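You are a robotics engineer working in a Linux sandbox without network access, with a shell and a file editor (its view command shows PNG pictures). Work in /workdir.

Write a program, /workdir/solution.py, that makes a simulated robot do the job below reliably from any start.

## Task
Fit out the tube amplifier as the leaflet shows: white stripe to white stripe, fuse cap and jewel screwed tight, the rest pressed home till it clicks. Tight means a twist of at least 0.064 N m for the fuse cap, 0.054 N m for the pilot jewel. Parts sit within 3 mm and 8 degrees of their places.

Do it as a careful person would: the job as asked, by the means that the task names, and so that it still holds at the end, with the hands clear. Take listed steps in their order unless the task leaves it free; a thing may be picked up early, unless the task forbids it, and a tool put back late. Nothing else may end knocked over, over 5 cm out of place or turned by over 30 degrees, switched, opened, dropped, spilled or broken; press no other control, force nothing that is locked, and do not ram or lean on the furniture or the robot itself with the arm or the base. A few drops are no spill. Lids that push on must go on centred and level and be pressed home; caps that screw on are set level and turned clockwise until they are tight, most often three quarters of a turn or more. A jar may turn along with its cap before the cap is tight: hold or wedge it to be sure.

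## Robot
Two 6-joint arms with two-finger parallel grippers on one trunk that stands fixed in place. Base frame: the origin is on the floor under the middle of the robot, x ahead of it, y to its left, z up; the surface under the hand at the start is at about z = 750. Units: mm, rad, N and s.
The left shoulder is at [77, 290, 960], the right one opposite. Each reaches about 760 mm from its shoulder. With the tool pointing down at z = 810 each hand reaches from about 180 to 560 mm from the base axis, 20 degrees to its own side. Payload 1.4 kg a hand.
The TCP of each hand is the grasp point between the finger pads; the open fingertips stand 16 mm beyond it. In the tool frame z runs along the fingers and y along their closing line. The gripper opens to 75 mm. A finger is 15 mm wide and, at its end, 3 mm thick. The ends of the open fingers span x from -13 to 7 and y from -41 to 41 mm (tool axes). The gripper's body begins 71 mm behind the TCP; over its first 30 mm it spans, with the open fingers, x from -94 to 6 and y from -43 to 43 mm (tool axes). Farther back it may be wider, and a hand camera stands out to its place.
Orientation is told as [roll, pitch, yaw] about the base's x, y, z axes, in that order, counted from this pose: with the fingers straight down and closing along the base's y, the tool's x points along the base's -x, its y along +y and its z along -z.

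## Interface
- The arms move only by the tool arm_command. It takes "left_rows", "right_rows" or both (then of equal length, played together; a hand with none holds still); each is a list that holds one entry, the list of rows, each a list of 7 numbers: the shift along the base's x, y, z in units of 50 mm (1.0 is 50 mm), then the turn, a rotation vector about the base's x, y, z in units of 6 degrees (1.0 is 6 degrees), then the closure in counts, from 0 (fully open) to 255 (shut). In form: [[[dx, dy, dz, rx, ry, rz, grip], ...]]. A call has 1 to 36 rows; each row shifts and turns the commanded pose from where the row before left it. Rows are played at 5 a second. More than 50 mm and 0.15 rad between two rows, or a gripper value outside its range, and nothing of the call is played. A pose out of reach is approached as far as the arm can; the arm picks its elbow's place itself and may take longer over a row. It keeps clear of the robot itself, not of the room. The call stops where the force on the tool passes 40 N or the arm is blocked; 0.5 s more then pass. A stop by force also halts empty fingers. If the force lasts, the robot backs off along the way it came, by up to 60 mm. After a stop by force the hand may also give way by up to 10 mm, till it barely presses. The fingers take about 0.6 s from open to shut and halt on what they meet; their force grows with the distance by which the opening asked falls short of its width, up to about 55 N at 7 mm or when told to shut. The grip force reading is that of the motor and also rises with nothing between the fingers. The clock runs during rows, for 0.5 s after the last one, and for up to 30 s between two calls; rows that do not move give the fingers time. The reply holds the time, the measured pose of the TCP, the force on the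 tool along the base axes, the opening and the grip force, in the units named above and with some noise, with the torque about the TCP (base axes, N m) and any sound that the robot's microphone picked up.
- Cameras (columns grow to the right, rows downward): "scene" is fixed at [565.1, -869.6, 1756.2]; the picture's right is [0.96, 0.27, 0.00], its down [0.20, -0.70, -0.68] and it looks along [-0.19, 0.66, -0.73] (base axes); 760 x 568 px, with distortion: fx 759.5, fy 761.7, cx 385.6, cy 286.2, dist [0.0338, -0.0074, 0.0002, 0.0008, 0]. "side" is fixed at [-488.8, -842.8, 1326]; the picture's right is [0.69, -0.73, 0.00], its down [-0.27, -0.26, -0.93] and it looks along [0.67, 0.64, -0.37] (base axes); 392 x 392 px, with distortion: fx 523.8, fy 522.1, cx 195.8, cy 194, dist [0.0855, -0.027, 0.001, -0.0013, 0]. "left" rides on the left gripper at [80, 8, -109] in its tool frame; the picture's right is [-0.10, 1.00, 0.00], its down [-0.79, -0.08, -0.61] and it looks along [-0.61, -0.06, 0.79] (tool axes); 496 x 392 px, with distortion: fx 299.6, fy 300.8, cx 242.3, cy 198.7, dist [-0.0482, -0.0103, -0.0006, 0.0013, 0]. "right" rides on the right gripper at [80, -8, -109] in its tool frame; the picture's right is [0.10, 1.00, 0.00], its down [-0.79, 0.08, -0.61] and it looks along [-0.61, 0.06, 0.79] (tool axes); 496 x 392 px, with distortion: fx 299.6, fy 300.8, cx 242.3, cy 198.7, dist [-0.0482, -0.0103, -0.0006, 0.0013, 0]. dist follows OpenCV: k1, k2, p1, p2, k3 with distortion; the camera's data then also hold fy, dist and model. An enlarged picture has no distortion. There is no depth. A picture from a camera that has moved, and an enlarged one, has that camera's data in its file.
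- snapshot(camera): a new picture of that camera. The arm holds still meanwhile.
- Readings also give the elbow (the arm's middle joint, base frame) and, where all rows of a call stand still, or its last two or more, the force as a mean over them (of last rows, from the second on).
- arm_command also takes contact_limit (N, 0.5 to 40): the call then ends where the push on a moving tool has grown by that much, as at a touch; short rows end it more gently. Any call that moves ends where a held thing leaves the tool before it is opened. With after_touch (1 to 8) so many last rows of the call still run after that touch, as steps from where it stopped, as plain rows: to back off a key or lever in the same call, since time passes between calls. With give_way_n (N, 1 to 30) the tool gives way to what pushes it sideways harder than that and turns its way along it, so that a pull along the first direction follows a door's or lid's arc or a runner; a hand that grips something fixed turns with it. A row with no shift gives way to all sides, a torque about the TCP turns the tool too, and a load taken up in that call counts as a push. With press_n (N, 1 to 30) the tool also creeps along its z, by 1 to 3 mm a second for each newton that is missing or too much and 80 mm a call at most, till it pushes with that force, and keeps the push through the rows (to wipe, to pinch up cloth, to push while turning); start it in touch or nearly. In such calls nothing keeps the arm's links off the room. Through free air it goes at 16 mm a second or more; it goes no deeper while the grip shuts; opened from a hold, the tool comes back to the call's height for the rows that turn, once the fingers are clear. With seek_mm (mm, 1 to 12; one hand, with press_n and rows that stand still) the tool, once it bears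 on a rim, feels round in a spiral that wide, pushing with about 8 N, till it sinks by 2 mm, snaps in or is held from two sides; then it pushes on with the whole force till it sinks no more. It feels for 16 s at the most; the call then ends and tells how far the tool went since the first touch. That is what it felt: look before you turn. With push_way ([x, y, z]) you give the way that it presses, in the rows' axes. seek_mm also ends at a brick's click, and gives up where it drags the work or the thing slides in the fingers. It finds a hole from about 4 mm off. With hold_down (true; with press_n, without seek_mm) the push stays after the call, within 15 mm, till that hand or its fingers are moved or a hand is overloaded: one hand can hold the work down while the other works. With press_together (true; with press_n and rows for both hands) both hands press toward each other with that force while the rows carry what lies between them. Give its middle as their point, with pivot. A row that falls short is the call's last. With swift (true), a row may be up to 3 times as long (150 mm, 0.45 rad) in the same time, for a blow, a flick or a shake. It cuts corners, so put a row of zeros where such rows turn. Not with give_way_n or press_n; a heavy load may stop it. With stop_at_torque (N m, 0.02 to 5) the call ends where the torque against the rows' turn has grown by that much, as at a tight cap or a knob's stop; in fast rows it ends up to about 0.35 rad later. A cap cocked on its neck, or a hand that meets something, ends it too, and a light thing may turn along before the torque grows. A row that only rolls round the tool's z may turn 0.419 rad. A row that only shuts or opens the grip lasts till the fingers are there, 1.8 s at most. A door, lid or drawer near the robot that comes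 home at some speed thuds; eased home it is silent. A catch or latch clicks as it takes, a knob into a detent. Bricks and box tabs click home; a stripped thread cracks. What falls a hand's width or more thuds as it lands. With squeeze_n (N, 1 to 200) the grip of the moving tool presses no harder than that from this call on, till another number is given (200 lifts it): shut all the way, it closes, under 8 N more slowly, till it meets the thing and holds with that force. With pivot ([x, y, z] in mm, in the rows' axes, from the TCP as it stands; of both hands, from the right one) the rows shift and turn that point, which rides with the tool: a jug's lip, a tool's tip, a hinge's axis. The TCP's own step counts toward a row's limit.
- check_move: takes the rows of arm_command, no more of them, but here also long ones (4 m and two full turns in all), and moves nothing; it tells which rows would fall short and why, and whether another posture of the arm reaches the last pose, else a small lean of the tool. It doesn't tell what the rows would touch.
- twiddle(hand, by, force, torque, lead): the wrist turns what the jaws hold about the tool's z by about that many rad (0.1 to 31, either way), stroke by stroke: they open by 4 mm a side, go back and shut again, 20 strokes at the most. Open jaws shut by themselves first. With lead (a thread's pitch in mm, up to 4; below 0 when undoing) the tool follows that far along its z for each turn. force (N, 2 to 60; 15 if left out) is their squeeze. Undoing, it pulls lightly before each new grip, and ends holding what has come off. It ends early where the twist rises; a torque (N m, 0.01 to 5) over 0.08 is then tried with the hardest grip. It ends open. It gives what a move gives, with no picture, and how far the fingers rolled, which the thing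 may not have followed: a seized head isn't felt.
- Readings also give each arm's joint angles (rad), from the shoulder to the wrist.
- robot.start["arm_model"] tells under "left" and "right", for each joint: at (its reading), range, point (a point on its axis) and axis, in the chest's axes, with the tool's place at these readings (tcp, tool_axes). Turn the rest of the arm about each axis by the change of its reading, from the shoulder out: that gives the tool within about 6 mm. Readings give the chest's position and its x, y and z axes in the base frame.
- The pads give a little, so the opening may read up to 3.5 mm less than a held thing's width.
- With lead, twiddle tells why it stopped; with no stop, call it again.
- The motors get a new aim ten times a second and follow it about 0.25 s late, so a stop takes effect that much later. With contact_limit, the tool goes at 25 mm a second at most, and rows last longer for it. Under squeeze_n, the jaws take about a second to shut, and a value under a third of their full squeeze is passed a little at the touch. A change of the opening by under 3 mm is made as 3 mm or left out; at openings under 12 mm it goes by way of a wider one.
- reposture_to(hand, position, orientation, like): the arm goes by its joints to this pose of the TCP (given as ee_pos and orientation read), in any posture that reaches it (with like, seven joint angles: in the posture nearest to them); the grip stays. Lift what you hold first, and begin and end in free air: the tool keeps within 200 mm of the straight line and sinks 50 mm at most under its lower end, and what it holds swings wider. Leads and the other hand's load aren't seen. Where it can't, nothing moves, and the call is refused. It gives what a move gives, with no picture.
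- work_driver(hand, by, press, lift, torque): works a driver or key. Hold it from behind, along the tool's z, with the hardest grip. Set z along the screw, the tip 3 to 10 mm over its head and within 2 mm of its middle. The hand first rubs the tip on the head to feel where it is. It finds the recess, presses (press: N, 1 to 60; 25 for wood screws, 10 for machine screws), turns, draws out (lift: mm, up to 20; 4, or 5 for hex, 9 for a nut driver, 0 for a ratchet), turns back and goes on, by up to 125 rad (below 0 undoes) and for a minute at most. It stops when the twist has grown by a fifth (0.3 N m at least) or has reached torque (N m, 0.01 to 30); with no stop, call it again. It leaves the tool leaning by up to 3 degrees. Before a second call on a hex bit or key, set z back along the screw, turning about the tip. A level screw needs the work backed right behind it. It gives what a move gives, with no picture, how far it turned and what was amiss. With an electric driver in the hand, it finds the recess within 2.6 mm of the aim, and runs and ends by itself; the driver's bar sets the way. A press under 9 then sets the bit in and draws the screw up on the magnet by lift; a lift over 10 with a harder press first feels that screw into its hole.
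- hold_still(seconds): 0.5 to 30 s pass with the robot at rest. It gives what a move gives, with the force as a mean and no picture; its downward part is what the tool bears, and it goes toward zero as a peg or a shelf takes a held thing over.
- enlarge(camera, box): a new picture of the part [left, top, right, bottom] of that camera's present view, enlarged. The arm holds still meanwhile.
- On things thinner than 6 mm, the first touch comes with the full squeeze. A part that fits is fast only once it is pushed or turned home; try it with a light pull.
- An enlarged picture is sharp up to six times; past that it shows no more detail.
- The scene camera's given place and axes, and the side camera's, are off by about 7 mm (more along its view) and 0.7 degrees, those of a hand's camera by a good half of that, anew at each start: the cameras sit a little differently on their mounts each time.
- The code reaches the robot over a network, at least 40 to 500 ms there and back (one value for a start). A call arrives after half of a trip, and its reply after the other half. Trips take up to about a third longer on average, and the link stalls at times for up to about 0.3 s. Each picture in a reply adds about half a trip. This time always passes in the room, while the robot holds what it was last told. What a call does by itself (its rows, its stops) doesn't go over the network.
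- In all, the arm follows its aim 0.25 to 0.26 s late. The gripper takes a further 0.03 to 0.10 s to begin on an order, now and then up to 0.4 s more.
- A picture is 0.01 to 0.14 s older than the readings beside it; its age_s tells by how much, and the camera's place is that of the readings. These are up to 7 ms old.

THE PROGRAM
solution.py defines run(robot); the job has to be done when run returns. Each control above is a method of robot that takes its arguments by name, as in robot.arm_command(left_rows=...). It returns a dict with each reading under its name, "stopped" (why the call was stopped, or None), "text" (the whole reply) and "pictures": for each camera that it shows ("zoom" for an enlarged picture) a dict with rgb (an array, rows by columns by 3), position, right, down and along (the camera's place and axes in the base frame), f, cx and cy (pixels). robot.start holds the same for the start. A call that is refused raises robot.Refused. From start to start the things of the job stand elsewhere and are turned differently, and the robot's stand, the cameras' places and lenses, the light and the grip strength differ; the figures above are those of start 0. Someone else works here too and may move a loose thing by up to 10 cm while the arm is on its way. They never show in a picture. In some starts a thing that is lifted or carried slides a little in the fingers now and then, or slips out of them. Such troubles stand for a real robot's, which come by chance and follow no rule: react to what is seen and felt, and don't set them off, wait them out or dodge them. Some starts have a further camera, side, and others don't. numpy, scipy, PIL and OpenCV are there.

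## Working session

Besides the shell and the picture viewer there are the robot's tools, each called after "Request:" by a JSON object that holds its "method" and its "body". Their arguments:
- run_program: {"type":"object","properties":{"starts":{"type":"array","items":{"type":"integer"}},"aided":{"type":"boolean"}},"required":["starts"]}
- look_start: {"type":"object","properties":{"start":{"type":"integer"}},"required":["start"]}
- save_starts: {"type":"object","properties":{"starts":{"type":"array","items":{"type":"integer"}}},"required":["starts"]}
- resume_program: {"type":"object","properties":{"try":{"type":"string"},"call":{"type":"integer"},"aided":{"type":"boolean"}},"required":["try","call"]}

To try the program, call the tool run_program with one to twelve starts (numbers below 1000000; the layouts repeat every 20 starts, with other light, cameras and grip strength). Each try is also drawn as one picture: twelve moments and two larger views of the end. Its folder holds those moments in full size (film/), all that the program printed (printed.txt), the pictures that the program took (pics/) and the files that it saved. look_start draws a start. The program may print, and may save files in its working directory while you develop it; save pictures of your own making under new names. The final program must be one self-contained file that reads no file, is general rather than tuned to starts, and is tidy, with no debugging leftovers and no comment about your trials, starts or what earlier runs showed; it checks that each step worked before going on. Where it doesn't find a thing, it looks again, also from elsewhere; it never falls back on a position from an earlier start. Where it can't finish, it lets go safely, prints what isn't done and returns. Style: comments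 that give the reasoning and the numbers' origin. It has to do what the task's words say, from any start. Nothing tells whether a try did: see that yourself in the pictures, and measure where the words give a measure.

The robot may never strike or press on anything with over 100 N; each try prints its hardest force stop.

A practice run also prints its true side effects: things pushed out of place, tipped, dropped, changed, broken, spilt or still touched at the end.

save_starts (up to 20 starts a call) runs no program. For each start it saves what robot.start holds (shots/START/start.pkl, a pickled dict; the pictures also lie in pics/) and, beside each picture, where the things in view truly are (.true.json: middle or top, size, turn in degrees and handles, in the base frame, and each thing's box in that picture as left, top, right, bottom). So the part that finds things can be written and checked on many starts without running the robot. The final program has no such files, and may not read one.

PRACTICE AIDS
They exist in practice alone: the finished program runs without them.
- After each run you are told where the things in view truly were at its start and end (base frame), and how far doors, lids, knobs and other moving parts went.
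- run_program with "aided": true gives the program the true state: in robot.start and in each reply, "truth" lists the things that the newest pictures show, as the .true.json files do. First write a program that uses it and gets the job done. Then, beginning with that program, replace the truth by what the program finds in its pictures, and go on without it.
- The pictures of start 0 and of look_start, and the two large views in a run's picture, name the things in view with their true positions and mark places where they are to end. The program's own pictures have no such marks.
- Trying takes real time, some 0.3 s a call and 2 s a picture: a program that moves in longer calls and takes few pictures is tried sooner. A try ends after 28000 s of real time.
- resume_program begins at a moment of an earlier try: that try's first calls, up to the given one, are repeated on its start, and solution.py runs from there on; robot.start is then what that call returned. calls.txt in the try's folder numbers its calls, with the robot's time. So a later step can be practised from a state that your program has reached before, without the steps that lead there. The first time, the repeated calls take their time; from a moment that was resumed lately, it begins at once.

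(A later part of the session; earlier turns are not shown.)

Request:
{"method": "run_program", "body": {"starts": [65,66,67,68,69,70,71,72,73,74,75,76]}}

```text
start 65: the program ran to its end; ended at 1252 s after 1015 calls; force stops 0; side effects: none; picture: runs/023_start65/film.png
truly, at the start (base frame, mm): mains fuse middle [388.0, 195.0, 776.0], turned -90.0 degrees; fuse cap middle [328.0, 195.0, 770.0], turned -90.0 degrees; pilot jewel middle [328.0, 257.0, 770.0], turned -90.0 degrees; amplifier knob middle [328.0, -235.0, 768.0], turned -90.0 degrees; amplifier knob middle [328.0, -297.0, 768.0], turned -90.0 degrees; amplifier knob middle [328.0, -359.0, 768.0], turned -90.0 degrees; preamp tube middle [392.0, -235.0, 788.0], turned -90.0 degrees; preamp tube middle [392.0, -297.0, 788.0], turned -90.0 degrees; preamp tube middle [392.0, -359.0, 788.0], turned -90.0 degrees; tube shield middle [456.0, -235.0, 791.0], turned -90.0 degrees; tube shield middle [456.0, -297.0, 791.0], turned -90.0 degrees; tube shield middle [456.0, -359.0, 791.0], turned -90.0 degrees; rectifier tube middle [454.0, 195.0, 810.0], turned -90.0 degrees; power tube middle [454.0, 257.0, 806.0], turned -90.0 degrees; power tube middle [454.0, 319.0, 806.0], turned -90.0 degrees; filter can middle [388.0, 319.0, 800.0], turned -90.0 degrees
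truly, at the end (base frame, mm): fuse cap middle [344.0, 60.0, 831.0], turned -90.0 degrees; pilot jewel middle [336.0, 6.0, 815.0], turned -90.0 degrees; amplifier knob middle [338.0, -154.0, 816.0], turned -89.0 degrees; amplifier knob middle [338.0, -102.0, 816.0], turned -90.0 degrees; amplifier knob middle [338.0, -50.0, 816.0], turned -90.0 degrees; preamp tube middle [384.0, 10.0, 836.0], turned -91.0 degrees; preamp tube middle [384.0, -50.0, 836.0], turned -90.0 degrees; preamp tube middle [384.0, -110.0, 836.0], turned -90.0 degrees; tube shield middle [384.0, 10.0, 837.0], turned -90.0 degrees; tube shield middle [384.0, -50.0, 837.0], turned -90.0 degrees; tube shield middle [384.0, -110.0, 837.0], turned -91.0 degrees; rectifier tube middle [436.0, 42.0, 855.0], turned -91.0 degrees; power tube middle [436.0, -82.0, 851.0], turned -90.0 degrees; power tube middle [436.0, -20.0, 851.0], turned -87.0 degrees; filter can middle [366.0, 110.0, 845.0], turned -90.0 degrees; paper roll middle [575.0, 155.0, 778.0], turned 180.0 degrees

start 66: the program ran to its end; ended at 1416 s after 996 calls; force stops 0; side effects: none; picture: runs/023_start66/film.png
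truly, at the start (base frame, mm): mains fuse middle [388.0, 195.0, 776.0], turned -90.0 degrees; fuse cap middle [328.0, 195.0, 770.0], turned -90.0 degrees; pilot jewel middle [328.0, 257.0, 770.0], turned -90.0 degrees; amplifier knob middle [328.0, -235.0, 768.0], turned -90.0 degrees; amplifier knob middle [328.0, -297.0, 768.0], turned -90.0 degrees; amplifier knob middle [328.0, -359.0, 768.0], turned -90.0 degrees; preamp tube middle [392.0, -235.0, 788.0], turned -90.0 degrees; preamp tube middle [392.0, -297.0, 788.0], turned -90.0 degrees; preamp tube middle [392.0, -359.0, 788.0], turned -90.0 degrees; tube shield middle [456.0, -235.0, 791.0], turned -90.0 degrees; tube shield middle [456.0, -297.0, 791.0], turned -90.0 degrees; tube shield middle [456.0, -359.0, 791.0], turned -90.0 degrees; rectifier tube middle [454.0, 195.0, 810.0], turned -90.0 degrees; power tube middle [454.0, 257.0, 806.0], turned -90.0 degrees; power tube middle [454.0, 319.0, 806.0], turned -90.0 degrees; filter can middle [388.0, 319.0, 800.0], turned -90.0 degrees
truly, at the end (base frame, mm): fuse cap middle [344.0, 60.0, 831.0], turned -90.0 degrees; pilot jewel middle [336.0, 6.0, 815.0], turned -90.0 degrees; amplifier knob middle [338.0, -154.0, 816.0], turned -89.0 degrees; amplifier knob middle [338.0, -102.0, 816.0], turned -90.0 degrees; amplifier knob middle [338.0, -50.0, 816.0], turned -90.0 degrees; preamp tube middle [384.0, 10.0, 836.0], turned -90.0 degrees; preamp tube middle [384.0, -50.0, 836.0], turned -90.0 degrees; preamp tube middle [384.0, -110.0, 836.0], turned -90.0 degrees; tube shield middle [384.0, 10.0, 837.0], turned -90.0 degrees; tube shield middle [384.0, -50.0, 837.0], turned -90.0 degrees; tube shield middle [384.0, -110.0, 837.0], turned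 -90.0 degrees; rectifier tube middle [436.0, 42.0, 855.0], turned -91.0 degrees; power tube middle [436.0, -20.0, 851.0], turned -91.0 degrees; power tube middle [436.0, -82.0, 851.0], turned -91.0 degrees; filter can middle [366.0, 110.0, 845.0], turned -91.0 degrees; paper roll middle [575.0, 155.0, 778.0], turned 180.0 degrees

start 67: the program ran to its end; ended at 1489 s after 1028 calls; force stops 0; side effects: none; picture: runs/023_start67/film.png
truly, at the start (base frame, mm): mains fuse middle [388.0, 195.0, 776.0], turned -90.0 degrees; fuse cap middle [328.0, 195.0, 770.0], turned -90.0 degrees; pilot jewel middle [328.0, 257.0, 770.0], turned -90.0 degrees; amplifier knob middle [328.0, -235.0, 768.0], turned -90.0 degrees; amplifier knob middle [328.0, -297.0, 768.0], turned -90.0 degrees; amplifier knob middle [328.0, -359.0, 768.0], turned -90.0 degrees; preamp tube middle [392.0, -235.0, 788.0], turned -90.0 degrees; preamp tube middle [392.0, -297.0, 788.0], turned -90.0 degrees; preamp tube middle [392.0, -359.0, 788.0], turned -90.0 degrees; tube shield middle [456.0, -235.0, 791.0], turned -90.0 degrees; tube shield middle [456.0, -297.0, 791.0], turned -90.0 degrees; tube shield middle [456.0, -359.0, 791.0], turned -90.0 degrees; rectifier tube middle [454.0, 195.0, 810.0], turned -90.0 degrees; power tube middle [454.0, 257.0, 806.0], turned -90.0 degrees; power tube middle [454.0, 319.0, 806.0], turned -90.0 degrees; filter can middle [388.0, 319.0, 800.0], turned -90.0 degrees
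truly, at the end (base frame, mm): fuse cap middle [344.0, 60.0, 831.0], turned -90.0 degrees; pilot jewel middle [336.0, 6.0, 815.0], turned -90.0 degrees; amplifier knob middle [338.0, -154.0, 816.0], turned -90.0 degrees; amplifier knob middle [338.0, -102.0, 816.0], turned -90.0 degrees; amplifier knob middle [338.0, -50.0, 816.0], turned -90.0 degrees; preamp tube middle [384.0, 10.0, 836.0], turned -90.0 degrees; preamp tube middle [384.0, -50.0, 836.0], turned -90.0 degrees; preamp tube middle [384.0, -110.0, 836.0], turned -90.0 degrees; tube shield middle [384.0, 10.0, 837.0], turned -90.0 degrees; tube shield middle [384.0, -50.0, 837.0], turned -90.0 degrees; tube shield middle [384.0, -110.0, 837.0], turned -90.0 degrees; rectifier tube middle [436.0, 42.0, 855.0], turned -90.0 degrees; power tube middle [436.0, -82.0, 851.0], turned -90.0 degrees; power tube middle [436.0, -20.0, 851.0], turned -92.0 degrees; filter can middle [366.0, 110.0, 845.0], turned -90.0 degrees; paper roll middle [575.0, 155.0, 778.0], turned 180.0 degrees

start 68: the program ran to its end; ended at 1183 s after 1012 calls; force stops 0; side effects: none; picture: runs/023_start68/film.png
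truly, at the start (base frame, mm): mains fuse middle [388.0, 195.0, 776.0], turned -90.0 degrees; fuse cap middle [328.0, 195.0, 770.0], turned -90.0 degrees; pilot jewel middle [328.0, 257.0, 770.0], turned -90.0 degrees; amplifier knob middle [328.0, -235.0, 768.0], turned -90.0 degrees; amplifier knob middle [328.0, -297.0, 768.0], turned -90.0 degrees; amplifier knob middle [328.0, -359.0, 768.0], turned -90.0 degrees; preamp tube middle [392.0, -235.0, 788.0], turned -90.0 degrees; preamp tube middle [392.0, -297.0, 788.0], turned -90.0 degrees; preamp tube middle [392.0, -359.0, 788.0], turned -90.0 degrees; tube shield middle [456.0, -235.0, 791.0], turned -90.0 degrees; tube shield middle [456.0, -297.0, 791.0], turned -90.0 degrees; tube shield middle [456.0, -359.0, 791.0], turned -90.0 degrees; rectifier tube middle [454.0, 195.0, 810.0], turned -90.0 degrees; power tube middle [454.0, 257.0, 806.0], turned -90.0 degrees; power tube middle [454.0, 319.0, 806.0], turned -90.0 degrees; filter can middle [388.0, 319.0, 800.0], turned -90.0 degrees
truly, at the end (base frame, mm): fuse cap middle [344.0, 60.0, 831.0], turned -90.0 degrees; pilot jewel middle [336.0, 6.0, 815.0], turned -90.0 degrees; amplifier knob middle [338.0, -154.0, 816.0], turned -89.0 degrees; amplifier knob middle [338.0, -102.0, 816.0], turned -90.0 degrees; amplifier knob middle [338.0, -50.0, 816.0], turned -90.0 degrees; preamp tube middle [384.0, 10.0, 836.0], turned -90.0 degrees; preamp tube middle [384.0, -50.0, 836.0], turned -90.0 degrees; preamp tube middle [384.0, -110.0, 836.0], turned -90.0 degrees; tube shield middle [384.0, 10.0, 837.0], turned -90.0 degrees; tube shield middle [384.0, -50.0, 837.0], turned -90.0 degrees; tube shield middle [384.0, -110.0, 837.0], turned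 -90.0 degrees; rectifier tube middle [436.0, 42.0, 855.0], turned -91.0 degrees; power tube middle [436.0, -20.0, 851.0], turned -91.0 degrees; power tube middle [436.0, -82.0, 851.0], turned -92.0 degrees; filter can middle [366.0, 110.0, 845.0], turned -90.0 degrees; paper roll middle [575.0, 155.0, 778.0], turned 180.0 degrees

start 69: the program ran to its end; ended at 1217 s after 989 calls; force stops 0; side effects: none; picture: runs/023_start69/film.png
truly, at the start (base frame, mm): mains fuse middle [388.0, 195.0, 776.0], turned -90.0 degrees; fuse cap middle [328.0, 195.0, 770.0], turned -90.0 degrees; pilot jewel middle [328.0, 257.0, 770.0], turned -90.0 degrees; amplifier knob middle [328.0, -235.0, 768.0], turned -90.0 degrees; amplifier knob middle [328.0, -297.0, 768.0], turned -90.0 degrees; amplifier knob middle [328.0, -359.0, 768.0], turned -90.0 degrees; preamp tube middle [392.0, -235.0, 788.0], turned -90.0 degrees; preamp tube middle [392.0, -297.0, 788.0], turned -90.0 degrees; preamp tube middle [392.0, -359.0, 788.0], turned -90.0 degrees; tube shield middle [456.0, -235.0, 791.0], turned -90.0 degrees; tube shield middle [456.0, -297.0, 791.0], turned -90.0 degrees; tube shield middle [456.0, -359.0, 791.0], turned -90.0 degrees; rectifier tube middle [454.0, 195.0, 810.0], turned -90.0 degrees; power tube middle [454.0, 257.0, 806.0], turned -90.0 degrees; power tube middle [454.0, 319.0, 806.0], turned -90.0 degrees; filter can middle [388.0, 319.0, 800.0], turned -90.0 degrees
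truly, at the end (base frame, mm): fuse cap middle [344.0, 60.0, 831.0], turned -90.0 degrees; pilot jewel middle [336.0, 6.0, 815.0], turned -91.0 degrees; amplifier knob middle [338.0, -154.0, 816.0], turned -90.0 degrees; amplifier knob middle [338.0, -102.0, 816.0], turned -90.0 degrees; amplifier knob middle [338.0, -50.0, 816.0], turned -90.0 degrees; preamp tube middle [384.0, 10.0, 836.0], turned -90.0 degrees; preamp tube middle [384.0, -50.0, 836.0], turned -90.0 degrees; preamp tube middle [384.0, -110.0, 836.0], turned -90.0 degrees; tube shield middle [384.0, 10.0, 837.0], turned -90.0 degrees; tube shield middle [384.0, -50.0, 837.0], turned -90.0 degrees; tube shield middle [384.0, -110.0, 837.0], turned -90.0 degrees; rectifier tube middle [436.0, 42.0, 855.0], turned -90.0 degrees; power tube middle [436.0, -20.0, 851.0], turned -91.0 degrees; power tube middle [436.0, -82.0, 851.0], turned -90.0 degrees; filter can middle [366.0, 110.0, 845.0], turned -90.0 degrees; paper roll middle [575.0, 155.0, 778.0], turned 180.0 degrees

start 70: the program ran to its end; ended at 1621 s after 1050 calls; force stops 0; side effects: none; picture: runs/023_start70/film.png
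truly, at the start (base frame, mm): mains fuse middle [388.0, 195.0, 776.0], turned -90.0 degrees; fuse cap middle [328.0, 195.0, 770.0], turned -90.0 degrees; pilot jewel middle [328.0, 257.0, 770.0], turned -90.0 degrees; amplifier knob middle [328.0, -235.0, 768.0], turned -90.0 degrees; amplifier knob middle [328.0, -297.0, 768.0], turned -90.0 degrees; amplifier knob middle [328.0, -359.0, 768.0], turned -90.0 degrees; preamp tube middle [392.0, -235.0, 788.0], turned -90.0 degrees; preamp tube middle [392.0, -297.0, 788.0], turned -90.0 degrees; preamp tube middle [392.0, -359.0, 788.0], turned -90.0 degrees; tube shield middle [456.0, -235.0, 791.0], turned -90.0 degrees; tube shield middle [456.0, -297.0, 791.0], turned -90.0 degrees; tube shield middle [456.0, -359.0, 791.0], turned -90.0 degrees; rectifier tube middle [454.0, 195.0, 810.0], turned -90.0 degrees; power tube middle [454.0, 257.0, 806.0], turned -90.0 degrees; power tube middle [454.0, 319.0, 806.0], turned -90.0 degrees; filter can middle [388.0, 319.0, 800.0], turned -90.0 degrees
truly, at the end (base frame, mm): fuse cap middle [344.0, 60.0, 831.0], turned -90.0 degrees; pilot jewel middle [336.0, 6.0, 815.0], turned -90.0 degrees; amplifier knob middle [338.0, -154.0, 816.0], turned -90.0 degrees; amplifier knob middle [338.0, -102.0, 816.0], turned -91.0 degrees; amplifier knob middle [338.0, -50.0, 816.0], turned -87.0 degrees; preamp tube middle [384.0, 10.0, 836.0], turned -90.0 degrees; preamp tube middle [384.0, -50.0, 836.0], turned -90.0 degrees; preamp tube middle [384.0, -110.0, 836.0], turned -90.0 degrees; tube shield middle [384.0, 10.0, 837.0], turned -90.0 degrees; tube shield middle [384.0, -50.0, 837.0], turned -90.0 degrees; tube shield middle [384.0, -110.0, 837.0], turned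 -90.0 degrees; rectifier tube middle [436.0, 42.0, 855.0], turned -91.0 degrees; power tube middle [436.0, -20.0, 851.0], turned -90.0 degrees; power tube middle [436.0, -82.0, 851.0], turned -91.0 degrees; filter can middle [366.0, 110.0, 845.0], turned -90.0 degrees; paper roll middle [575.0, 155.0, 778.0], turned 180.0 degrees

start 71: the program ran to its end; ended at 1577 s after 970 calls; force stops 0; side effects: none; picture: runs/023_start71/film.png
truly, at the start (base frame, mm): mains fuse middle [388.0, 195.0, 776.0], turned -90.0 degrees; fuse cap middle [328.0, 195.0, 770.0], turned -90.0 degrees; pilot jewel middle [328.0, 257.0, 770.0], turned -90.0 degrees; amplifier knob middle [328.0, -235.0, 768.0], turned -90.0 degrees; amplifier knob middle [328.0, -297.0, 768.0], turned -90.0 degrees; amplifier knob middle [328.0, -359.0, 768.0], turned -90.0 degrees; preamp tube middle [392.0, -235.0, 788.0], turned -90.0 degrees; preamp tube middle [392.0, -297.0, 788.0], turned -90.0 degrees; preamp tube middle [392.0, -359.0, 788.0], turned -90.0 degrees; tube shield middle [456.0, -235.0, 791.0], turned -90.0 degrees; tube shield middle [456.0, -297.0, 791.0], turned -90.0 degrees; tube shield middle [456.0, -359.0, 791.0], turned -90.0 degrees; rectifier tube middle [454.0, 195.0, 810.0], turned -90.0 degrees; power tube middle [454.0, 257.0, 806.0], turned -90.0 degrees; power tube middle [454.0, 319.0, 806.0], turned -90.0 degrees; filter can middle [388.0, 319.0, 800.0], turned -90.0 degrees
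truly, at the end (base frame, mm): fuse cap middle [344.0, 60.0, 831.0], turned -90.0 degrees; pilot jewel middle [336.0, 6.0, 815.0], turned -90.0 degrees; amplifier knob middle [338.0, -154.0, 816.0], turned -90.0 degrees; amplifier knob middle [338.0, -102.0, 816.0], turned -90.0 degrees; amplifier knob middle [338.0, -50.0, 816.0], turned -90.0 degrees; preamp tube middle [384.0, 10.0, 836.0], turned -90.0 degrees; preamp tube middle [384.0, -50.0, 836.0], turned -90.0 degrees; preamp tube middle [384.0, -110.0, 836.0], turned -90.0 degrees; tube shield middle [384.0, 10.0, 837.0], turned -90.0 degrees; tube shield middle [384.0, -50.0, 837.0], turned -90.0 degrees; tube shield middle [384.0, -110.0, 837.0], turned -91.0 degrees; rectifier tube middle [436.0, 42.0, 855.0], turned -91.0 degrees; power tube middle [436.0, -82.0, 851.0], turned -91.0 degrees; power tube middle [436.0, -20.0, 851.0], turned -90.0 degrees; filter can middle [366.0, 110.0, 845.0], turned -90.0 degrees; amplifier leaflet middle [599.0, -186.0, 881.0], turned -88.0 degrees

start 72: the program ran to its end; ended at 1264 s after 1032 calls; force stops 0; side effects: none; picture: runs/023_start72/film.png
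truly, at the start (base frame, mm): mains fuse middle [388.0, 195.0, 776.0], turned -90.0 degrees; fuse cap middle [328.0, 195.0, 770.0], turned -90.0 degrees; pilot jewel middle [328.0, 257.0, 770.0], turned -90.0 degrees; amplifier knob middle [328.0, -235.0, 768.0], turned -90.0 degrees; amplifier knob middle [328.0, -297.0, 768.0], turned -90.0 degrees; amplifier knob middle [328.0, -359.0, 768.0], turned -90.0 degrees; preamp tube middle [392.0, -235.0, 788.0], turned -90.0 degrees; preamp tube middle [392.0, -297.0, 788.0], turned -90.0 degrees; preamp tube middle [392.0, -359.0, 788.0], turned -90.0 degrees; tube shield middle [456.0, -235.0, 791.0], turned -90.0 degrees; tube shield middle [456.0, -297.0, 791.0], turned -90.0 degrees; tube shield middle [456.0, -359.0, 791.0], turned -90.0 degrees; rectifier tube middle [454.0, 195.0, 810.0], turned -90.0 degrees; power tube middle [454.0, 257.0, 806.0], turned -90.0 degrees; power tube middle [454.0, 319.0, 806.0], turned -90.0 degrees; filter can middle [388.0, 319.0, 800.0], turned -90.0 degrees
truly, at the end (base frame, mm): fuse cap middle [344.0, 60.0, 831.0], turned -90.0 degrees; pilot jewel middle [336.0, 6.0, 815.0], turned -91.0 degrees; amplifier knob middle [338.0, -154.0, 816.0], turned -89.0 degrees; amplifier knob middle [338.0, -102.0, 816.0], turned -90.0 degrees; amplifier knob middle [338.0, -50.0, 816.0], turned -90.0 degrees; preamp tube middle [384.0, 10.0, 836.0], turned -90.0 degrees; preamp tube middle [384.0, -50.0, 836.0], turned -90.0 degrees; preamp tube middle [384.0, -110.0, 836.0], turned -90.0 degrees; tube shield middle [384.0, 10.0, 837.0], turned -90.0 degrees; tube shield middle [384.0, -50.0, 837.0], turned -91.0 degrees; tube shield middle [384.0, -110.0, 837.0], turned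 -90.0 degrees; rectifier tube middle [436.0, 42.0, 855.0], turned -90.0 degrees; power tube middle [436.0, -20.0, 851.0], turned -90.0 degrees; power tube middle [436.0, -82.0, 851.0], turned -91.0 degrees; filter can middle [366.0, 110.0, 845.0], turned -90.0 degrees; paper roll middle [575.0, 155.0, 778.0], turned 180.0 degrees

start 73: the program ran to its end; ended at 1266 s after 997 calls; force stops 0; side effects: none; picture: runs/023_start73/film.png
truly, at the start (base frame, mm): mains fuse middle [388.0, 195.0, 776.0], turned -90.0 degrees; fuse cap middle [328.0, 195.0, 770.0], turned -90.0 degrees; pilot jewel middle [328.0, 257.0, 770.0], turned -90.0 degrees; amplifier knob middle [328.0, -235.0, 768.0], turned -90.0 degrees; amplifier knob middle [328.0, -297.0, 768.0], turned -90.0 degrees; amplifier knob middle [328.0, -359.0, 768.0], turned -90.0 degrees; preamp tube middle [392.0, -235.0, 788.0], turned -90.0 degrees; preamp tube middle [392.0, -297.0, 788.0], turned -90.0 degrees; preamp tube middle [392.0, -359.0, 788.0], turned -90.0 degrees; tube shield middle [456.0, -235.0, 791.0], turned -90.0 degrees; tube shield middle [456.0, -297.0, 791.0], turned -90.0 degrees; tube shield middle [456.0, -359.0, 791.0], turned -90.0 degrees; rectifier tube middle [454.0, 195.0, 810.0], turned -90.0 degrees; power tube middle [454.0, 257.0, 806.0], turned -90.0 degrees; power tube middle [454.0, 319.0, 806.0], turned -90.0 degrees; filter can middle [388.0, 319.0, 800.0], turned -90.0 degrees
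truly, at the end (base frame, mm): fuse cap middle [344.0, 60.0, 831.0], turned -90.0 degrees; amplifier knob middle [338.0, -154.0, 816.0], turned -90.0 degrees; amplifier knob middle [338.0, -102.0, 816.0], turned -90.0 degrees; amplifier knob middle [338.0, -50.0, 816.0], turned -90.0 degrees; preamp tube middle [384.0, 10.0, 836.0], turned -90.0 degrees; preamp tube middle [384.0, -50.0, 836.0], turned -90.0 degrees; preamp tube middle [384.0, -110.0, 836.0], turned -90.0 degrees; tube shield middle [384.0, 10.0, 837.0], turned -90.0 degrees; tube shield middle [384.0, -50.0, 837.0], turned -90.0 degrees; tube shield middle [384.0, -110.0, 837.0], turned -90.0 degrees; rectifier tube middle [436.0, 42.0, 855.0], turned -90.0 degrees; power tube middle [436.0, -20.0, 851.0], turned -90.0 degrees; power tube middle [436.0, -82.0, 851.0], turned -90.0 degrees; filter can middle [366.0, 110.0, 845.0], turned -90.0 degrees; paper roll middle [575.0, 155.0, 778.0], turned 180.0 degrees; staple strip middle [580.0, 240.0, 755.0], turned -90.0 degrees

start 74: the program ran to its end; ended at 1188 s after 1016 calls; force stops 0; side effects: none; picture: runs/023_start74/film.png
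truly, at the start (base frame, mm): mains fuse middle [388.0, 195.0, 776.0], turned -90.0 degrees; fuse cap middle [328.0, 195.0, 770.0], turned -90.0 degrees; pilot jewel middle [328.0, 257.0, 770.0], turned -90.0 degrees; amplifier knob middle [328.0, -235.0, 768.0], turned -90.0 degrees; amplifier knob middle [328.0, -297.0, 768.0], turned -90.0 degrees; amplifier knob middle [328.0, -359.0, 768.0], turned -90.0 degrees; preamp tube middle [392.0, -235.0, 788.0], turned -90.0 degrees; preamp tube middle [392.0, -297.0, 788.0], turned -90.0 degrees; preamp tube middle [392.0, -359.0, 788.0], turned -90.0 degrees; tube shield middle [456.0, -235.0, 791.0], turned -90.0 degrees; tube shield middle [456.0, -297.0, 791.0], turned -90.0 degrees; tube shield middle [456.0, -359.0, 791.0], turned -90.0 degrees; rectifier tube middle [454.0, 195.0, 810.0], turned -90.0 degrees; power tube middle [454.0, 257.0, 806.0], turned -90.0 degrees; power tube middle [454.0, 319.0, 806.0], turned -90.0 degrees; filter can middle [388.0, 319.0, 800.0], turned -90.0 degrees
truly, at the end (base frame, mm): fuse cap middle [344.0, 60.0, 831.0], turned -90.0 degrees; pilot jewel middle [336.0, 6.0, 815.0], turned -90.0 degrees; amplifier knob middle [338.0, -154.0, 816.0], turned -90.0 degrees; amplifier knob middle [338.0, -102.0, 816.0], turned -90.0 degrees; amplifier knob middle [338.0, -50.0, 816.0], turned -90.0 degrees; preamp tube middle [384.0, 10.0, 836.0], turned -90.0 degrees; preamp tube middle [384.0, -50.0, 836.0], turned -90.0 degrees; preamp tube middle [384.0, -110.0, 836.0], turned -90.0 degrees; tube shield middle [384.0, 10.0, 837.0], turned -90.0 degrees; tube shield middle [384.0, -50.0, 837.0], turned -90.0 degrees; tube shield middle [384.0, -110.0, 837.0], turned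 -90.0 degrees; rectifier tube middle [436.0, 42.0, 855.0], turned -91.0 degrees; power tube middle [436.0, -20.0, 851.0], turned -91.0 degrees; power tube middle [436.0, -82.0, 851.0], turned -89.0 degrees; filter can middle [366.0, 110.0, 845.0], turned -91.0 degrees; paper roll middle [575.0, 155.0, 778.0], turned 180.0 degrees

start 75: the program ran to its end; ended at 623 s after 401 calls; force stops 0; side effects: none; picture: runs/023_start75/film.png
truly, at the start (base frame, mm): mains fuse middle [388.0, 195.0, 776.0], turned -90.0 degrees; fuse cap middle [328.0, 195.0, 770.0], turned -90.0 degrees; pilot jewel middle [328.0, 257.0, 770.0], turned -90.0 degrees; amplifier knob middle [328.0, -235.0, 768.0], turned -90.0 degrees; amplifier knob middle [328.0, -297.0, 768.0], turned -90.0 degrees; amplifier knob middle [328.0, -359.0, 768.0], turned -90.0 degrees; preamp tube middle [392.0, -235.0, 788.0], turned -90.0 degrees; preamp tube middle [392.0, -297.0, 788.0], turned -90.0 degrees; preamp tube middle [392.0, -359.0, 788.0], turned -90.0 degrees; tube shield middle [456.0, -235.0, 791.0], turned -90.0 degrees; tube shield middle [456.0, -297.0, 791.0], turned -90.0 degrees; tube shield middle [456.0, -359.0, 791.0], turned -90.0 degrees; rectifier tube middle [454.0, 195.0, 810.0], turned -90.0 degrees; power tube middle [454.0, 257.0, 806.0], turned -90.0 degrees; power tube middle [454.0, 319.0, 806.0], turned -90.0 degrees; filter can middle [388.0, 319.0, 800.0], turned -90.0 degrees
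truly, at the end (base frame, mm): fuse cap middle [344.0, 60.0, 831.0], turned -90.0 degrees; pilot jewel middle [336.0, 6.0, 815.0], turned -100.0 degrees; amplifier knob middle [328.0, -235.0, 768.0], turned -90.0 degrees; amplifier knob middle [328.0, -297.0, 768.0], turned -90.0 degrees; amplifier knob middle [338.0, -51.0, 817.0], turned -36.0 degrees; preamp tube middle [392.0, -235.0, 788.0], turned -90.0 degrees; preamp tube middle [392.0, -297.0, 788.0], turned -90.0 degrees; preamp tube middle [392.0, -359.0, 788.0], turned -90.0 degrees; tube shield middle [456.0, -235.0, 791.0], turned -90.0 degrees; tube shield middle [456.0, -297.0, 791.0], turned -90.0 degrees; tube shield middle [456.0, -359.0, 791.0], turned -90.0 degrees; rectifier tube middle [454.0, 195.0, 810.0], turned -90.0 degrees; power tube middle [454.0, 257.0, 806.0], turned -90.0 degrees; power tube middle [454.0, 319.0, 806.0], turned -90.0 degrees; filter can middle [388.0, 319.0, 800.0], turned -90.0 degrees; paper roll middle [575.0, 155.0, 778.0], turned 180.0 degrees
TROUBLE the jewel is not where it stood 203
TROUBLE the knob did not click 398

start 76: the program ran to its end; ended at 1465 s after 979 calls; force stops 0; side effects: none; picture: runs/023_start76/film.png
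truly, at the start (base frame, mm): mains fuse middle [388.0, 195.0, 776.0], turned -90.0 degrees; fuse cap middle [328.0, 195.0, 770.0], turned -90.0 degrees; pilot jewel middle [328.0, 257.0, 770.0], turned -90.0 degrees; amplifier knob middle [328.0, -235.0, 768.0], turned -90.0 degrees; amplifier knob middle [328.0, -297.0, 768.0], turned -90.0 degrees; amplifier knob middle [328.0, -359.0, 768.0], turned -90.0 degrees; preamp tube middle [392.0, -235.0, 788.0], turned -90.0 degrees; preamp tube middle [392.0, -297.0, 788.0], turned -90.0 degrees; preamp tube middle [392.0, -359.0, 788.0], turned -90.0 degrees; tube shield middle [456.0, -235.0, 791.0], turned -90.0 degrees; tube shield middle [456.0, -297.0, 791.0], turned -90.0 degrees; tube shield middle [456.0, -359.0, 791.0], turned -90.0 degrees; rectifier tube middle [454.0, 195.0, 810.0], turned -90.0 degrees; power tube middle [454.0, 257.0, 806.0], turned -90.0 degrees; power tube middle [454.0, 319.0, 806.0], turned -90.0 degrees; filter can middle [388.0, 319.0, 800.0], turned -90.0 degrees
truly, at the end (base frame, mm): fuse cap middle [344.0, 60.0, 831.0], turned -90.0 degrees; pilot jewel middle [336.0, 6.0, 815.0], turned -90.0 degrees; amplifier knob middle [338.0, -154.0, 816.0], turned -90.0 degrees; amplifier knob middle [338.0, -102.0, 816.0], turned -90.0 degrees; amplifier knob middle [338.0, -50.0, 816.0], turned -90.0 degrees; preamp tube middle [384.0, 10.0, 836.0], turned -91.0 degrees; preamp tube middle [384.0, -50.0, 836.0], turned -90.0 degrees; preamp tube middle [384.0, -110.0, 836.0], turned -90.0 degrees; tube shield middle [384.0, 10.0, 837.0], turned -90.0 degrees; tube shield middle [384.0, -50.0, 837.0], turned -90.0 degrees; tube shield middle [384.0, -110.0, 837.0], turned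 -90.0 degrees; rectifier tube middle [436.0, 42.0, 855.0], turned -91.0 degrees; power tube middle [436.0, -20.0, 851.0], turned -90.0 degrees; power tube middle [436.0, -82.0, 851.0], turned -91.0 degrees; filter can middle [366.0, 110.0, 845.0], turned -90.0 degrees; paper roll middle [575.0, 155.0, 778.0], turned 180.0 degrees
```

```bash
cd /workdir; python3 summ.py 23 | cut -c1-330; awk '/^===== knob/{p=1} p' runs/023_start75/dev.txt | cut -c1-190 | head -90
```

```text
023_start65 ['16']  Fu:1/1 | Cap:1/6 ......TT. | Jw:1/1 .....TT. | K:1/1 22N | K:1/0 27N | K:1/7 18N | V:1/0 19N | V:1/0 14N | V:1/1 15N | S:1/11 20N | S:1/0 19N | S:1/0 26N | P:1/1 17N | P:1/0 17N | Can:1/0 23N | R:1/1 18N ['2115'] 
023_start66 ['16']  Fu:1/1 | Cap:1/6 ......TT. | Jw:1/1 .....TT. | K:1/4 27N | K:1/1 18N | K:1/4 20N | V:1/0 19N | V:1/1 19N | V:1/1 16N | S:1/0 28N | S:1/0 25N | S:1/8 28N | P:1/1 13N | P:1/3 13N | Can:1/0 22N | R:1/2 22N ['2348'] 
023_start67 ['16']  Fu:1/0 | Cap:1/6 ......TT. | Jw:1/1 .....TT. | K:1/3 22N | K:1/2 25N | K:1/0 23N | V:1/1 25N | V:1/0 20N | V:1/1 21N | S:1/1 27N | S:1/0 27N | S:1/0 28N | P:1/1 12N | P:1/2 17N | Can:1/0 23N | R:1/0 19N ['2410'] 
023_start68 ['16']  Fu:1/0 | Cap:1/5 ......TT. | Jw:1/1 .....TT. | K:2/15 25N | K:1/0 15N | K:1/0 17N | V:1/1 14N | V:1/0 18N | V:1/1 14N | S:1/0 21N | S:1/1 19N | S:1/0 22N | P:1/1 22N | P:1/1 13N | Can:1/0 24N | R:1/0 17N ['2078'] 
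023_start69 ['16']  Fu:1/0 | Cap:1/1 ......TT. | Jw:1/1 .....TT. | K:1/0 24N | K:1/0 25N | K:1/0 27N | V:1/1 9N | V:1/1 16N | V:1/1 15N | S:1/11 25N | S:1/0 20N | S:1/3 22N | P:1/1 21N | P:1/1 13N | Can:1/0 23N | R:1/2 17N ['2086'] 
023_start70 ['16']  Fu:1/1 | Cap:1/3 ......TT. | Jw:1/1 .....TT. | K:1/1 22N | K:1/0 25N | K:1/0 18N | V:1/0 18N | V:1/1 23N | V:1/0 18N | S:1/6 24N | S:2/17 26N | S:1/0 22N | P:1/1 12N | P:1/2 23N | Can:1/1 23N | R:1/2 20N ['2544'] 
023_start71 ['16']  Fu:1/2 chk1(0.66 z-1.2) | Cap:1/2 ......TT. | Jw:1/1 .....TT. | K:1/0 30N | K:1/1 19N | K:1/0 15N | V:1/1 23N | V:1/0 16N | V:1/0 25N | S:1/0 24N | S:1/2 21N | S:1/0 27N | P:1/1 18N | P:1/0 4N | Can:1/5 18N | R:1/0 26N ['2436'] 
023_start72 ['16']  Fu:1/1 | Cap:1/0 ......TT. | Jw:1/1 .....TT.T. | K:1/0 25N | K:1/3 22N | K:1/0 25N | V:1/0 18N | V:1/1 14N | V:1/3 12N | S:1/11 18N | S:1/5 27N | S:1/4 20N | P:1/2 10N | P:1/2 21N | Can:1/0 19N | R:1/1 14N ['2149'] 
023_start73 ['16']  Fu:1/0 | Cap:1/8 ......TT. | Jw:1/1 .....TT. | K:1/1 17N | K:1/1 30N | K:1/4 22N | V:1/1 18N | V:1/0 18N | V:1/1 24N | S:1/1 21N | S:1/0 21N | S:1/1 21N | P:1/1 14N | P:1/2 23N | Can:1/1 19N | R:1/2 25N ['2154'] 
023_start74 ['16']  Fu:1/1 | Cap:1/4 ......TT. | Jw:1/1 .....TT. | K:1/0 15N | K:1/0 23N | K:1/1 27N | V:1/1 26N | V:1/1 15N | V:1/1 20N | S:1/9 29N | S:1/0 22N | S:1/3 22N | P:1/2 8N | P:1/0 18N | Can:1/0 26N | R:1/1 24N ['2059'] 
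023_start75 ['16']  Fu:1/1 | Cap:1/2 ......TT. | Jw:0/0  !!the jewel is not where it stood NOTDONE | Jw:1/0 ....TT. | K:1/4 RETRY !!the knob did not click NOTDONE ['1227'] 
023_start76 ['16']  Fu:1/1 | Cap:1/3 ......TT. | Jw:1/0 .....TT. | K:1/1 28N | K:1/5 18N | K:1/0 15N | V:1/1 13N | V:1/0 10N | V:1/1 15N | S:1/1 21N | S:1/0 19N | S:1/0 23N | P:1/0 19N | P:1/3 25N | Can:1/3 23N | R:1/0 8N ['2348'] 
===== knob right [ -63.97 -338.78] 20 0 swing 0 spare 14 t 372.6
#322 set_opening<hover<take t525 grip [1.7 63.4 176.4] [0.3 17.0 0.2] lag [0 0 0] F [1 0 -1] Tz -0.01 op 35.9  
#323 travel<hover<take t527 grip [2.2 0.6 33.8] [0.1 -0.1 0.1] lag [-2 -0 -2] F [0 0 1] Tz -0.03 op 35.9  
   fit ov104 #326 place_camera/look step [-5.01  0.46  2.89 -0.15 -0.16 -0.32] sd [0.09 0.04 0.11 0.05 0.06 0.04] share 0.77 n 956 0.5s
   fit ov105 #326 place_thing/see_standing step [ 0.03 -0.01  0.03 -0.02 -0.07 -0.38] sd [0.11 0.03 0.11 0.09 0.09 0.41] share 0.73 n 188 0.2s
   mark 0.5
#327 go<take<bring t530 grip [-2.1 -0.1 23.4] [0.3 0.3 0.4] lag [0 0 0] F [0 0 0] Tz -0.01 op 35.9  
#328 go<take<bring t531 grip [-1.9 0.0 23.8] [0.2 0.3 0.1] lag [2 0 2] F [0 -0 -0] Tz 0.01 op 35.9  
   fit ov106 #331 place_camera/look step [-0.2   0.55  0.59 -0.06 -0.33  0.17] sd [0.11 0.04 0.11 0.05 0.07 0.04] share 0.76 n 839 0.7s
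   fit ov107 #331 place_thing/see_standing step [ 0.05  0.01 -0.02  0.   -0.05  0.36] sd [0.12 0.03 0.11 0.09 0.09 0.4 ] share 0.79 n 188 0.1s
   mark 0.0
#332 go<take<bring t534 grip [2.9 -0.9 23.1] [-0.1 -0.7 -0.1] lag [-1 1 -1] F [1 -0 1] Tz 0.00 op 35.9  
#333 go<take<bring t534 grip [0.2 -0.7 20.3] [-0.1 -0.1 -0.1] lag [-1 2 -2] F [0 -0 0] Tz 0.01 op 35.9  
#334 go<take<bring t536 grip [0.3 -0.3 0.3] [-0.1 0.0 -0.1] lag [-1 2 -2] F [-0 -0 2] Tz 0.02 op 35.9  
   fit ov108 #337 place_camera/look step [ 0.47  0.42 -0.16  0.   -0.14  0.17] sd [0.12 0.02 0.09 0.05 0.07 0.04] share 0.70 n 739 0.6s
   fit ov109 #337 place_thing/see_standing step [-0.05 -0.    0.04 -0.01 -0.04 -0.06] sd [0.13 0.03 0.09 0.09 0.09 0.4 ] share 0.76 n 188 0.2s
   mark 0.0
#338 set_opening<shut<take t539 grip [-1.1 -0.1 -0.3] [-0.1 0.1 -0.4] lag [-0 1 -1] F [-0 -1 2] Tz 0.04 op 21.1  
   fit ov110 #341 place_camera/look step [ 0.49 -0.02  0.1   0.13  0.1   0.12] sd [0.13 0.05 0.1  0.05 0.07 0.05] share 0.78 n 615 1.0s
   fit ov111 #341 place_thing/see_standing step [-0.01 -0.04  0.02 -0.01 -0.03  0.08] sd [0.16 0.05 0.11 0.09 0.09 0.64] share 0.87 n 103 0.1s
   mark 0.0
#342 take<bring<bring t542 part [-13.1 -307.7 -24.6] [0.3 0.6 0.1] lag [3 1 3] F [0 1 -1] Tz -0.01 op 21.1  
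#343 go<travel<bring t543 part [-13.1 -307.5 -9.2] [0.3 0.7 0.2] lag [3 1 3] F [0 0 -1] Tz -0.02 op 21.1  
#344 travel<bring<bring t547 part [-1.0 -3.0 49.6] [0.2 -0.4 0.3] lag [1 3 2] F [1 2 -0] Tz -0.01 op 21.1  
   fit ov112 #347 place_camera/look step [-2.56  2.26  2.14  0.57 -0.02 -0.19] sd [0.09 0.09 0.09 0.03 0.06 0.03] share 0.73 n 1108 0.7s
   fit ov113 #347 place_thing/see_held step [ 0.15  0.02 -0.21 -0.01  0.26 -0.  ] sd [0.27 0.08 0.17 0.31 0.2  0.1 ] share 0.75 n 103 0.0s
   fit ov114 #347 place_thing/see_held step [ 0.24  0.02 -0.27 -0.01  0.26 -0.  ] sd [0.3  0.08 0.19 0.34 0.21 0.1 ] share 0.75 n 103 0.1s
#348 go<come_down<enter t550 part [2.7 1.5 27.5] [-0.0 0.0 0.1] lag [-1 1 -2] F [0 -1 0] Tz 0.05 op 21.1  
   fit ov115 #351 place_camera/look step [-0.92  0.29  0.1   0.17 -0.08  0.16] sd [0.09 0.06 0.09 0.03 0.07 0.03] share 0.72 n 884 0.4s
   fit ov116 #351 place_thing/see_held step [-0.   -0.02  0.01 -0.1  -0.04 -0.  ] sd [0.22 0.06 0.15 0.27 0.18 0.1 ] share 0.84 n 103 0.0s
   fit ov117 #351 place_thing/see_held step [-0.01 -0.02  0.02 -0.13 -0.04 -0.  ] sd [0.25 0.06 0.16 0.29 0.19 0.1 ] share 0.84 n 103 0.1s
#352 go<come_down<enter t553 part [-0.7 -1.5 17.6] [-0.1 0.2 -0.6] lag [-1 2 2] F [-3 -4 -0] Tz -0.01 op 21.1  
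#353 go<come_down<enter t554 part [-0.9 0.3 17.9] [0.0 -0.1 -0.1] lag [0 2 1] F [-1 -2 1] Tz -0.06 op 21.1  
#354 go<come_down<enter t555 part [-0.1 0.2 17.4] [0.0 -0.1 0.1] lag [0 2 -0] F [-1 -1 -0] Tz -0.02 op 21.1  
   fit ov118 #357 place_camera/look step [ 0.41 -0.49  0.13 -0.02  0.06 -0.22] sd [0.08 0.06 0.09 0.03 0.06 0.04] share 0.71 n 863 0.4s
   fit ov119 #357 place_thing/see_held step [-0.03 -0.    0.    0.    0.05 -0.01] sd [0.21 0.06 0.14 0.27 0.17 0.1 ] share 0.90 n 103 0.0s
   fit ov120 #357 place_thing/see_held step [-0.04 -0.    0.01 -0.01  0.05 -0.01] sd [0.23 0.06 0.16 0.29 0.18 0.1 ] share 0.90 n 103 0.1s
#358 go<come_down<enter t558 part [0.9 1.3 15.5] [0.1 -0.2 0.3] lag [-1 1 -1] F [-0 0 0] Tz -0.04 op 21.1  
#359 go<come_down<enter t559 part [0.3 0.5 14.7] [0.2 0.0 0.0] lag [-1 0 -2] F [-1 -0 -1] Tz 0.02 op 21.1  
#360 enter<bring<bring t560 part [0.2 1.0 12.2] [0.2 0.0 0.1] lag [-1 -0 -5] F [0 0 4] Tz -0.01 op 21.1  
#361 feel<enter<bring t562 part [0.3 0.5 12.1] [0.6 -0.4 0.1] lag [-5 -7 -5] F [0 2 3] Tz -0.02 op 21.1  
#362 feel<enter<bring t563 part [-2.2 0.9 12.0] [0.8 -0.5 0.1] lag [-6 -6 -5] F [2 2 1] Tz 0.07 op 21.1  
#363 feel<enter<bring t564 part [1.4 -1.9 11.0] [0.7 0.5 0.2] lag [-0 -4 -4] F [-3 -1 -0] Tz -0.01 op 21.1  
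#364 feel<enter<bring t566 part [-0.4 0.9 8.5] [-0.3 -0.1 -0.4] lag [-5 2 -1] F [-0 -2 0] Tz 0.04 op 21.1  
#365 push<press<fasten t567 part [0.3 -0.5 1.4] [-0.3 0.0 -0.1] lag [-10 -7 -10] F [1 1 5] Tz -0.02 op 21.1  
#366 push<press<fasten t568 part [-1.4 -0.5 0.7] [-0.3 0.4 0.1] lag [-22 -20 -25] F [0 2 10] Tz 0.00 op 21.1  
#367 push<press<fasten t570 part [-2.9 -0.5 -0.3] [-0.4 0.7 0.1] lag [-33 -32 -35] F [1 2 14] Tz 0.03 op 21.1  
#368 push<press<fasten t571 part [-4.6 -0.9 -1.4] [-0.5 1.1 0.3] lag [-44 -43 -43] F [1 1 18] Tz 0.01 op 21.1  
#369 push<press<fasten t572 part [-6.8 -2.5 -3.5] [-0.7 1.6 0.4] lag [-52 -51 -48] F [1 1 21] Tz 0.02 op 21.1  
#370 push<press<fasten t573 part [-7.7 -2.7 -4.3] [-0.7 1.9 0.5] lag [-61 -60 -54] F [1 2 24] Tz 0.04 op 21.1  
#371 push<press<fasten t575 part [-9.5 -3.3 -8.2] [-0.9 2.5 0.5] lag [-70 -69 -55] F [2 3 26] Tz 0.03 op 21.1  
#372 push<press<fasten t575 part [-9.7 -3.1 -8.4] [-0.9 2.5 0.5] lag [0 0 0] F [2 2 26] Tz 0.05 op 21.1  out of reach
#373 push<press<fasten t577 part [-8.0 -2.7 -4.1] [-0.5 1.8 -0.4] lag [7 3 6] F [1 4 22] Tz 0.11 op 21.1  
#374 set_opening<regrip<press t578 tool [-69.3 -38.2 59.3] [-1.9 -17.6 -0.3] lag [10 9 10] F [1 2 22] Tz 0.09 op 33.9  
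#375 go<regrip<press t579 tool [-67.1 -37.7 61.5] [-1.7 -18.1 -1.1] lag [20 17 19] F [2 3 14] Tz 0.03 op 33.9  
#376 go<regrip<press t580 tool [-65.8 -37.6 62.4] [-1.6 -18.2 -0.8] lag [29 24 27] F [3 3 10] Tz -0.07 op 34.3  
#377 go<regrip<press t581 tool [-66.1 -38.1 63.4] [-2.0 -18.0 -0.3] lag [38 32 34] F [2 2 6] Tz -0.07 op 34.3  
#378 go<regrip<press t582 tool [-65.6 -38.7 64.1] [-2.1 -17.9 0.3] lag [47 41 41] F [2 3 4] Tz -0.04 op 34.3  
#379 set_opening<shut<regrip t583 tool [-67.1 -33.0 64.2] [-1.1 -17.9 0.7] lag [49 35 40] F [2 5 2] Tz 0.01 op 21.1  
#380 press<fasten<fasten t588 part [-3.3 -1.1 -0.8] [-0.5 0.5 1.1] lag [24 11 14] F [-1 4 19] Tz 0.02 op 21.1  
#381 push<press<fasten t590 part [-2.0 0.8 1.4] [-0.5 0.1 0.8] lag [28 21 21] F [2 2 12] Tz 0.07 op 21.1  
#382 push<press<fasten t591 part [-4.4 -0.8 -1.8] [-1.1 0.9 1.0] lag [17 10 11] F [1 2 20] Tz 0.03 op 21.1  
#383 push<press<fasten t592 part [-6.5 -1.6 -6.1] [-1.4 1.4 1.0] lag [8 0 5] F [1 1 26] Tz 0.01 op 21.1  
#384 push<press<fasten t595 part [-1.2 0.9 2.2] [-0.5 -0.2 0.8] lag [35 28 30] F [3 3 9] Tz 0.07 op 20.7  
#385 set_opening<regrip<press t596 tool [-69.3 -36.8 63.4] [-2.3 -17.9 1.5] lag [36 33 30] F [2 1 9] Tz 0.01 op 33.9  
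#386 go<regrip<press t597 tool [-66.8 -38.9 64.0] [-2.1 -17.6 2.0] lag [46 42 37] F [2 3 5] Tz 0.00 op 33.9  
#387 go<regrip<press t598 tool [-65.8 -38.9 64.4] [-1.9 -17.7 2.2] lag [55 51 43] F [2 4 1] Tz -0.03 op 33.9  
#388 go<regrip<press t599 tool [-65.2 -37.7 65.0] [-1.8 -18.0 2.0] lag [64 58 49] F [3 4 1] Tz 0.02 op 33.9  
#389 go<regrip<press t600 tool [-63.8 -37.8 65.3] [-1.7 -18.3 1.8] lag [70 66 54] F [0 1 -1] Tz 0.03 op 33.9  
#390 set_opening<shut<regrip t601 tool [-63.4 -32.5 65.9] [-0.8 -18.9 1.5] lag [70 61 53] F [0 1 0] Tz 0.02 op 21.1  
#391 press<fasten<fasten t606 part [-3.3 -1.1 0.6] [-0.1 0.5 0.6] lag [49 36 28] F [-2 2 10] Tz 0.01 op 21.1  
#392 push<press<fasten t608 part [-2.4 0.1 1.7] [-0.2 0.3 0.2] lag [54 47 37] F [1 3 7] Tz -0.01 op 21.1  
#393 push<press<fasten t609 part [-3.9 -0.7 0.3] [-0.4 0.6 0.2] lag [42 35 24] F [-1 2 11] Tz 0.05 op 21.1  
#394 push<press<fasten t610 part [-5.1 -0.4 -1.1] [-0.4 0.9 0.3] lag [31 24 15] F [-1 2 16] Tz 0.08 op 21.1  
#395 push<press<fasten t612 part [-7.6 -1.9 -3.5] [-1.0 1.7 0.5] lag [22 14 8] F [0 1 23] Tz 0.07 op 21.1  
#396 push<press<fasten t613 part [-9.1 -2.3 -6.1] [-1.2 1.9 0.5] lag [14 5 4] F [1 2 25] Tz 0.04 op 21.1  
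#397 push<press<fasten t614 part [-9.0 -2.3 -6.1] [-1.2 1.9 0.5] lag [0 0 0] F [0 2 25] Tz 0.03 op 21.1  out of reach
#398 push<press<fasten t617 part [0.2 -0.2 2.9] [-0.3 -0.3 0.4] lag [60 55 46] F [-1 2 3] Tz -0.01 op 21.1  
TROUBLE the knob did not click
#399 set_opening<let_go<fasten t618 tool [-62.6 -34.4 65.0] [-1.6 -19.4 2.2] lag [59 57 46] F [-1 2 3] Tz 0.01 op 32.0  
#400 let_go<fasten<fasten t620 tool [-63.9 -40.9 85.9] [-2.7 -18.7 2.2] lag [60 64 55] F [-1 0 -0] Tz 0.00 op 32.0  
#401 travel<send<use t623 tool [-121.7 -338.0 147.6] [-12.2 10.8 3.4] lag [59 65 54] F [-0 1 -0] Tz -0.01 op 32.0  
Stopped, as the knob did not click.
Not done: knob (volume); knob (treble); knob (bass); preamp tube (V1); preamp tube (V2); preamp tube (V3); shield (V1); shield (V2); shield (V3); power tube (outer black socket); power tube 
real time 1227 in calls 984
```

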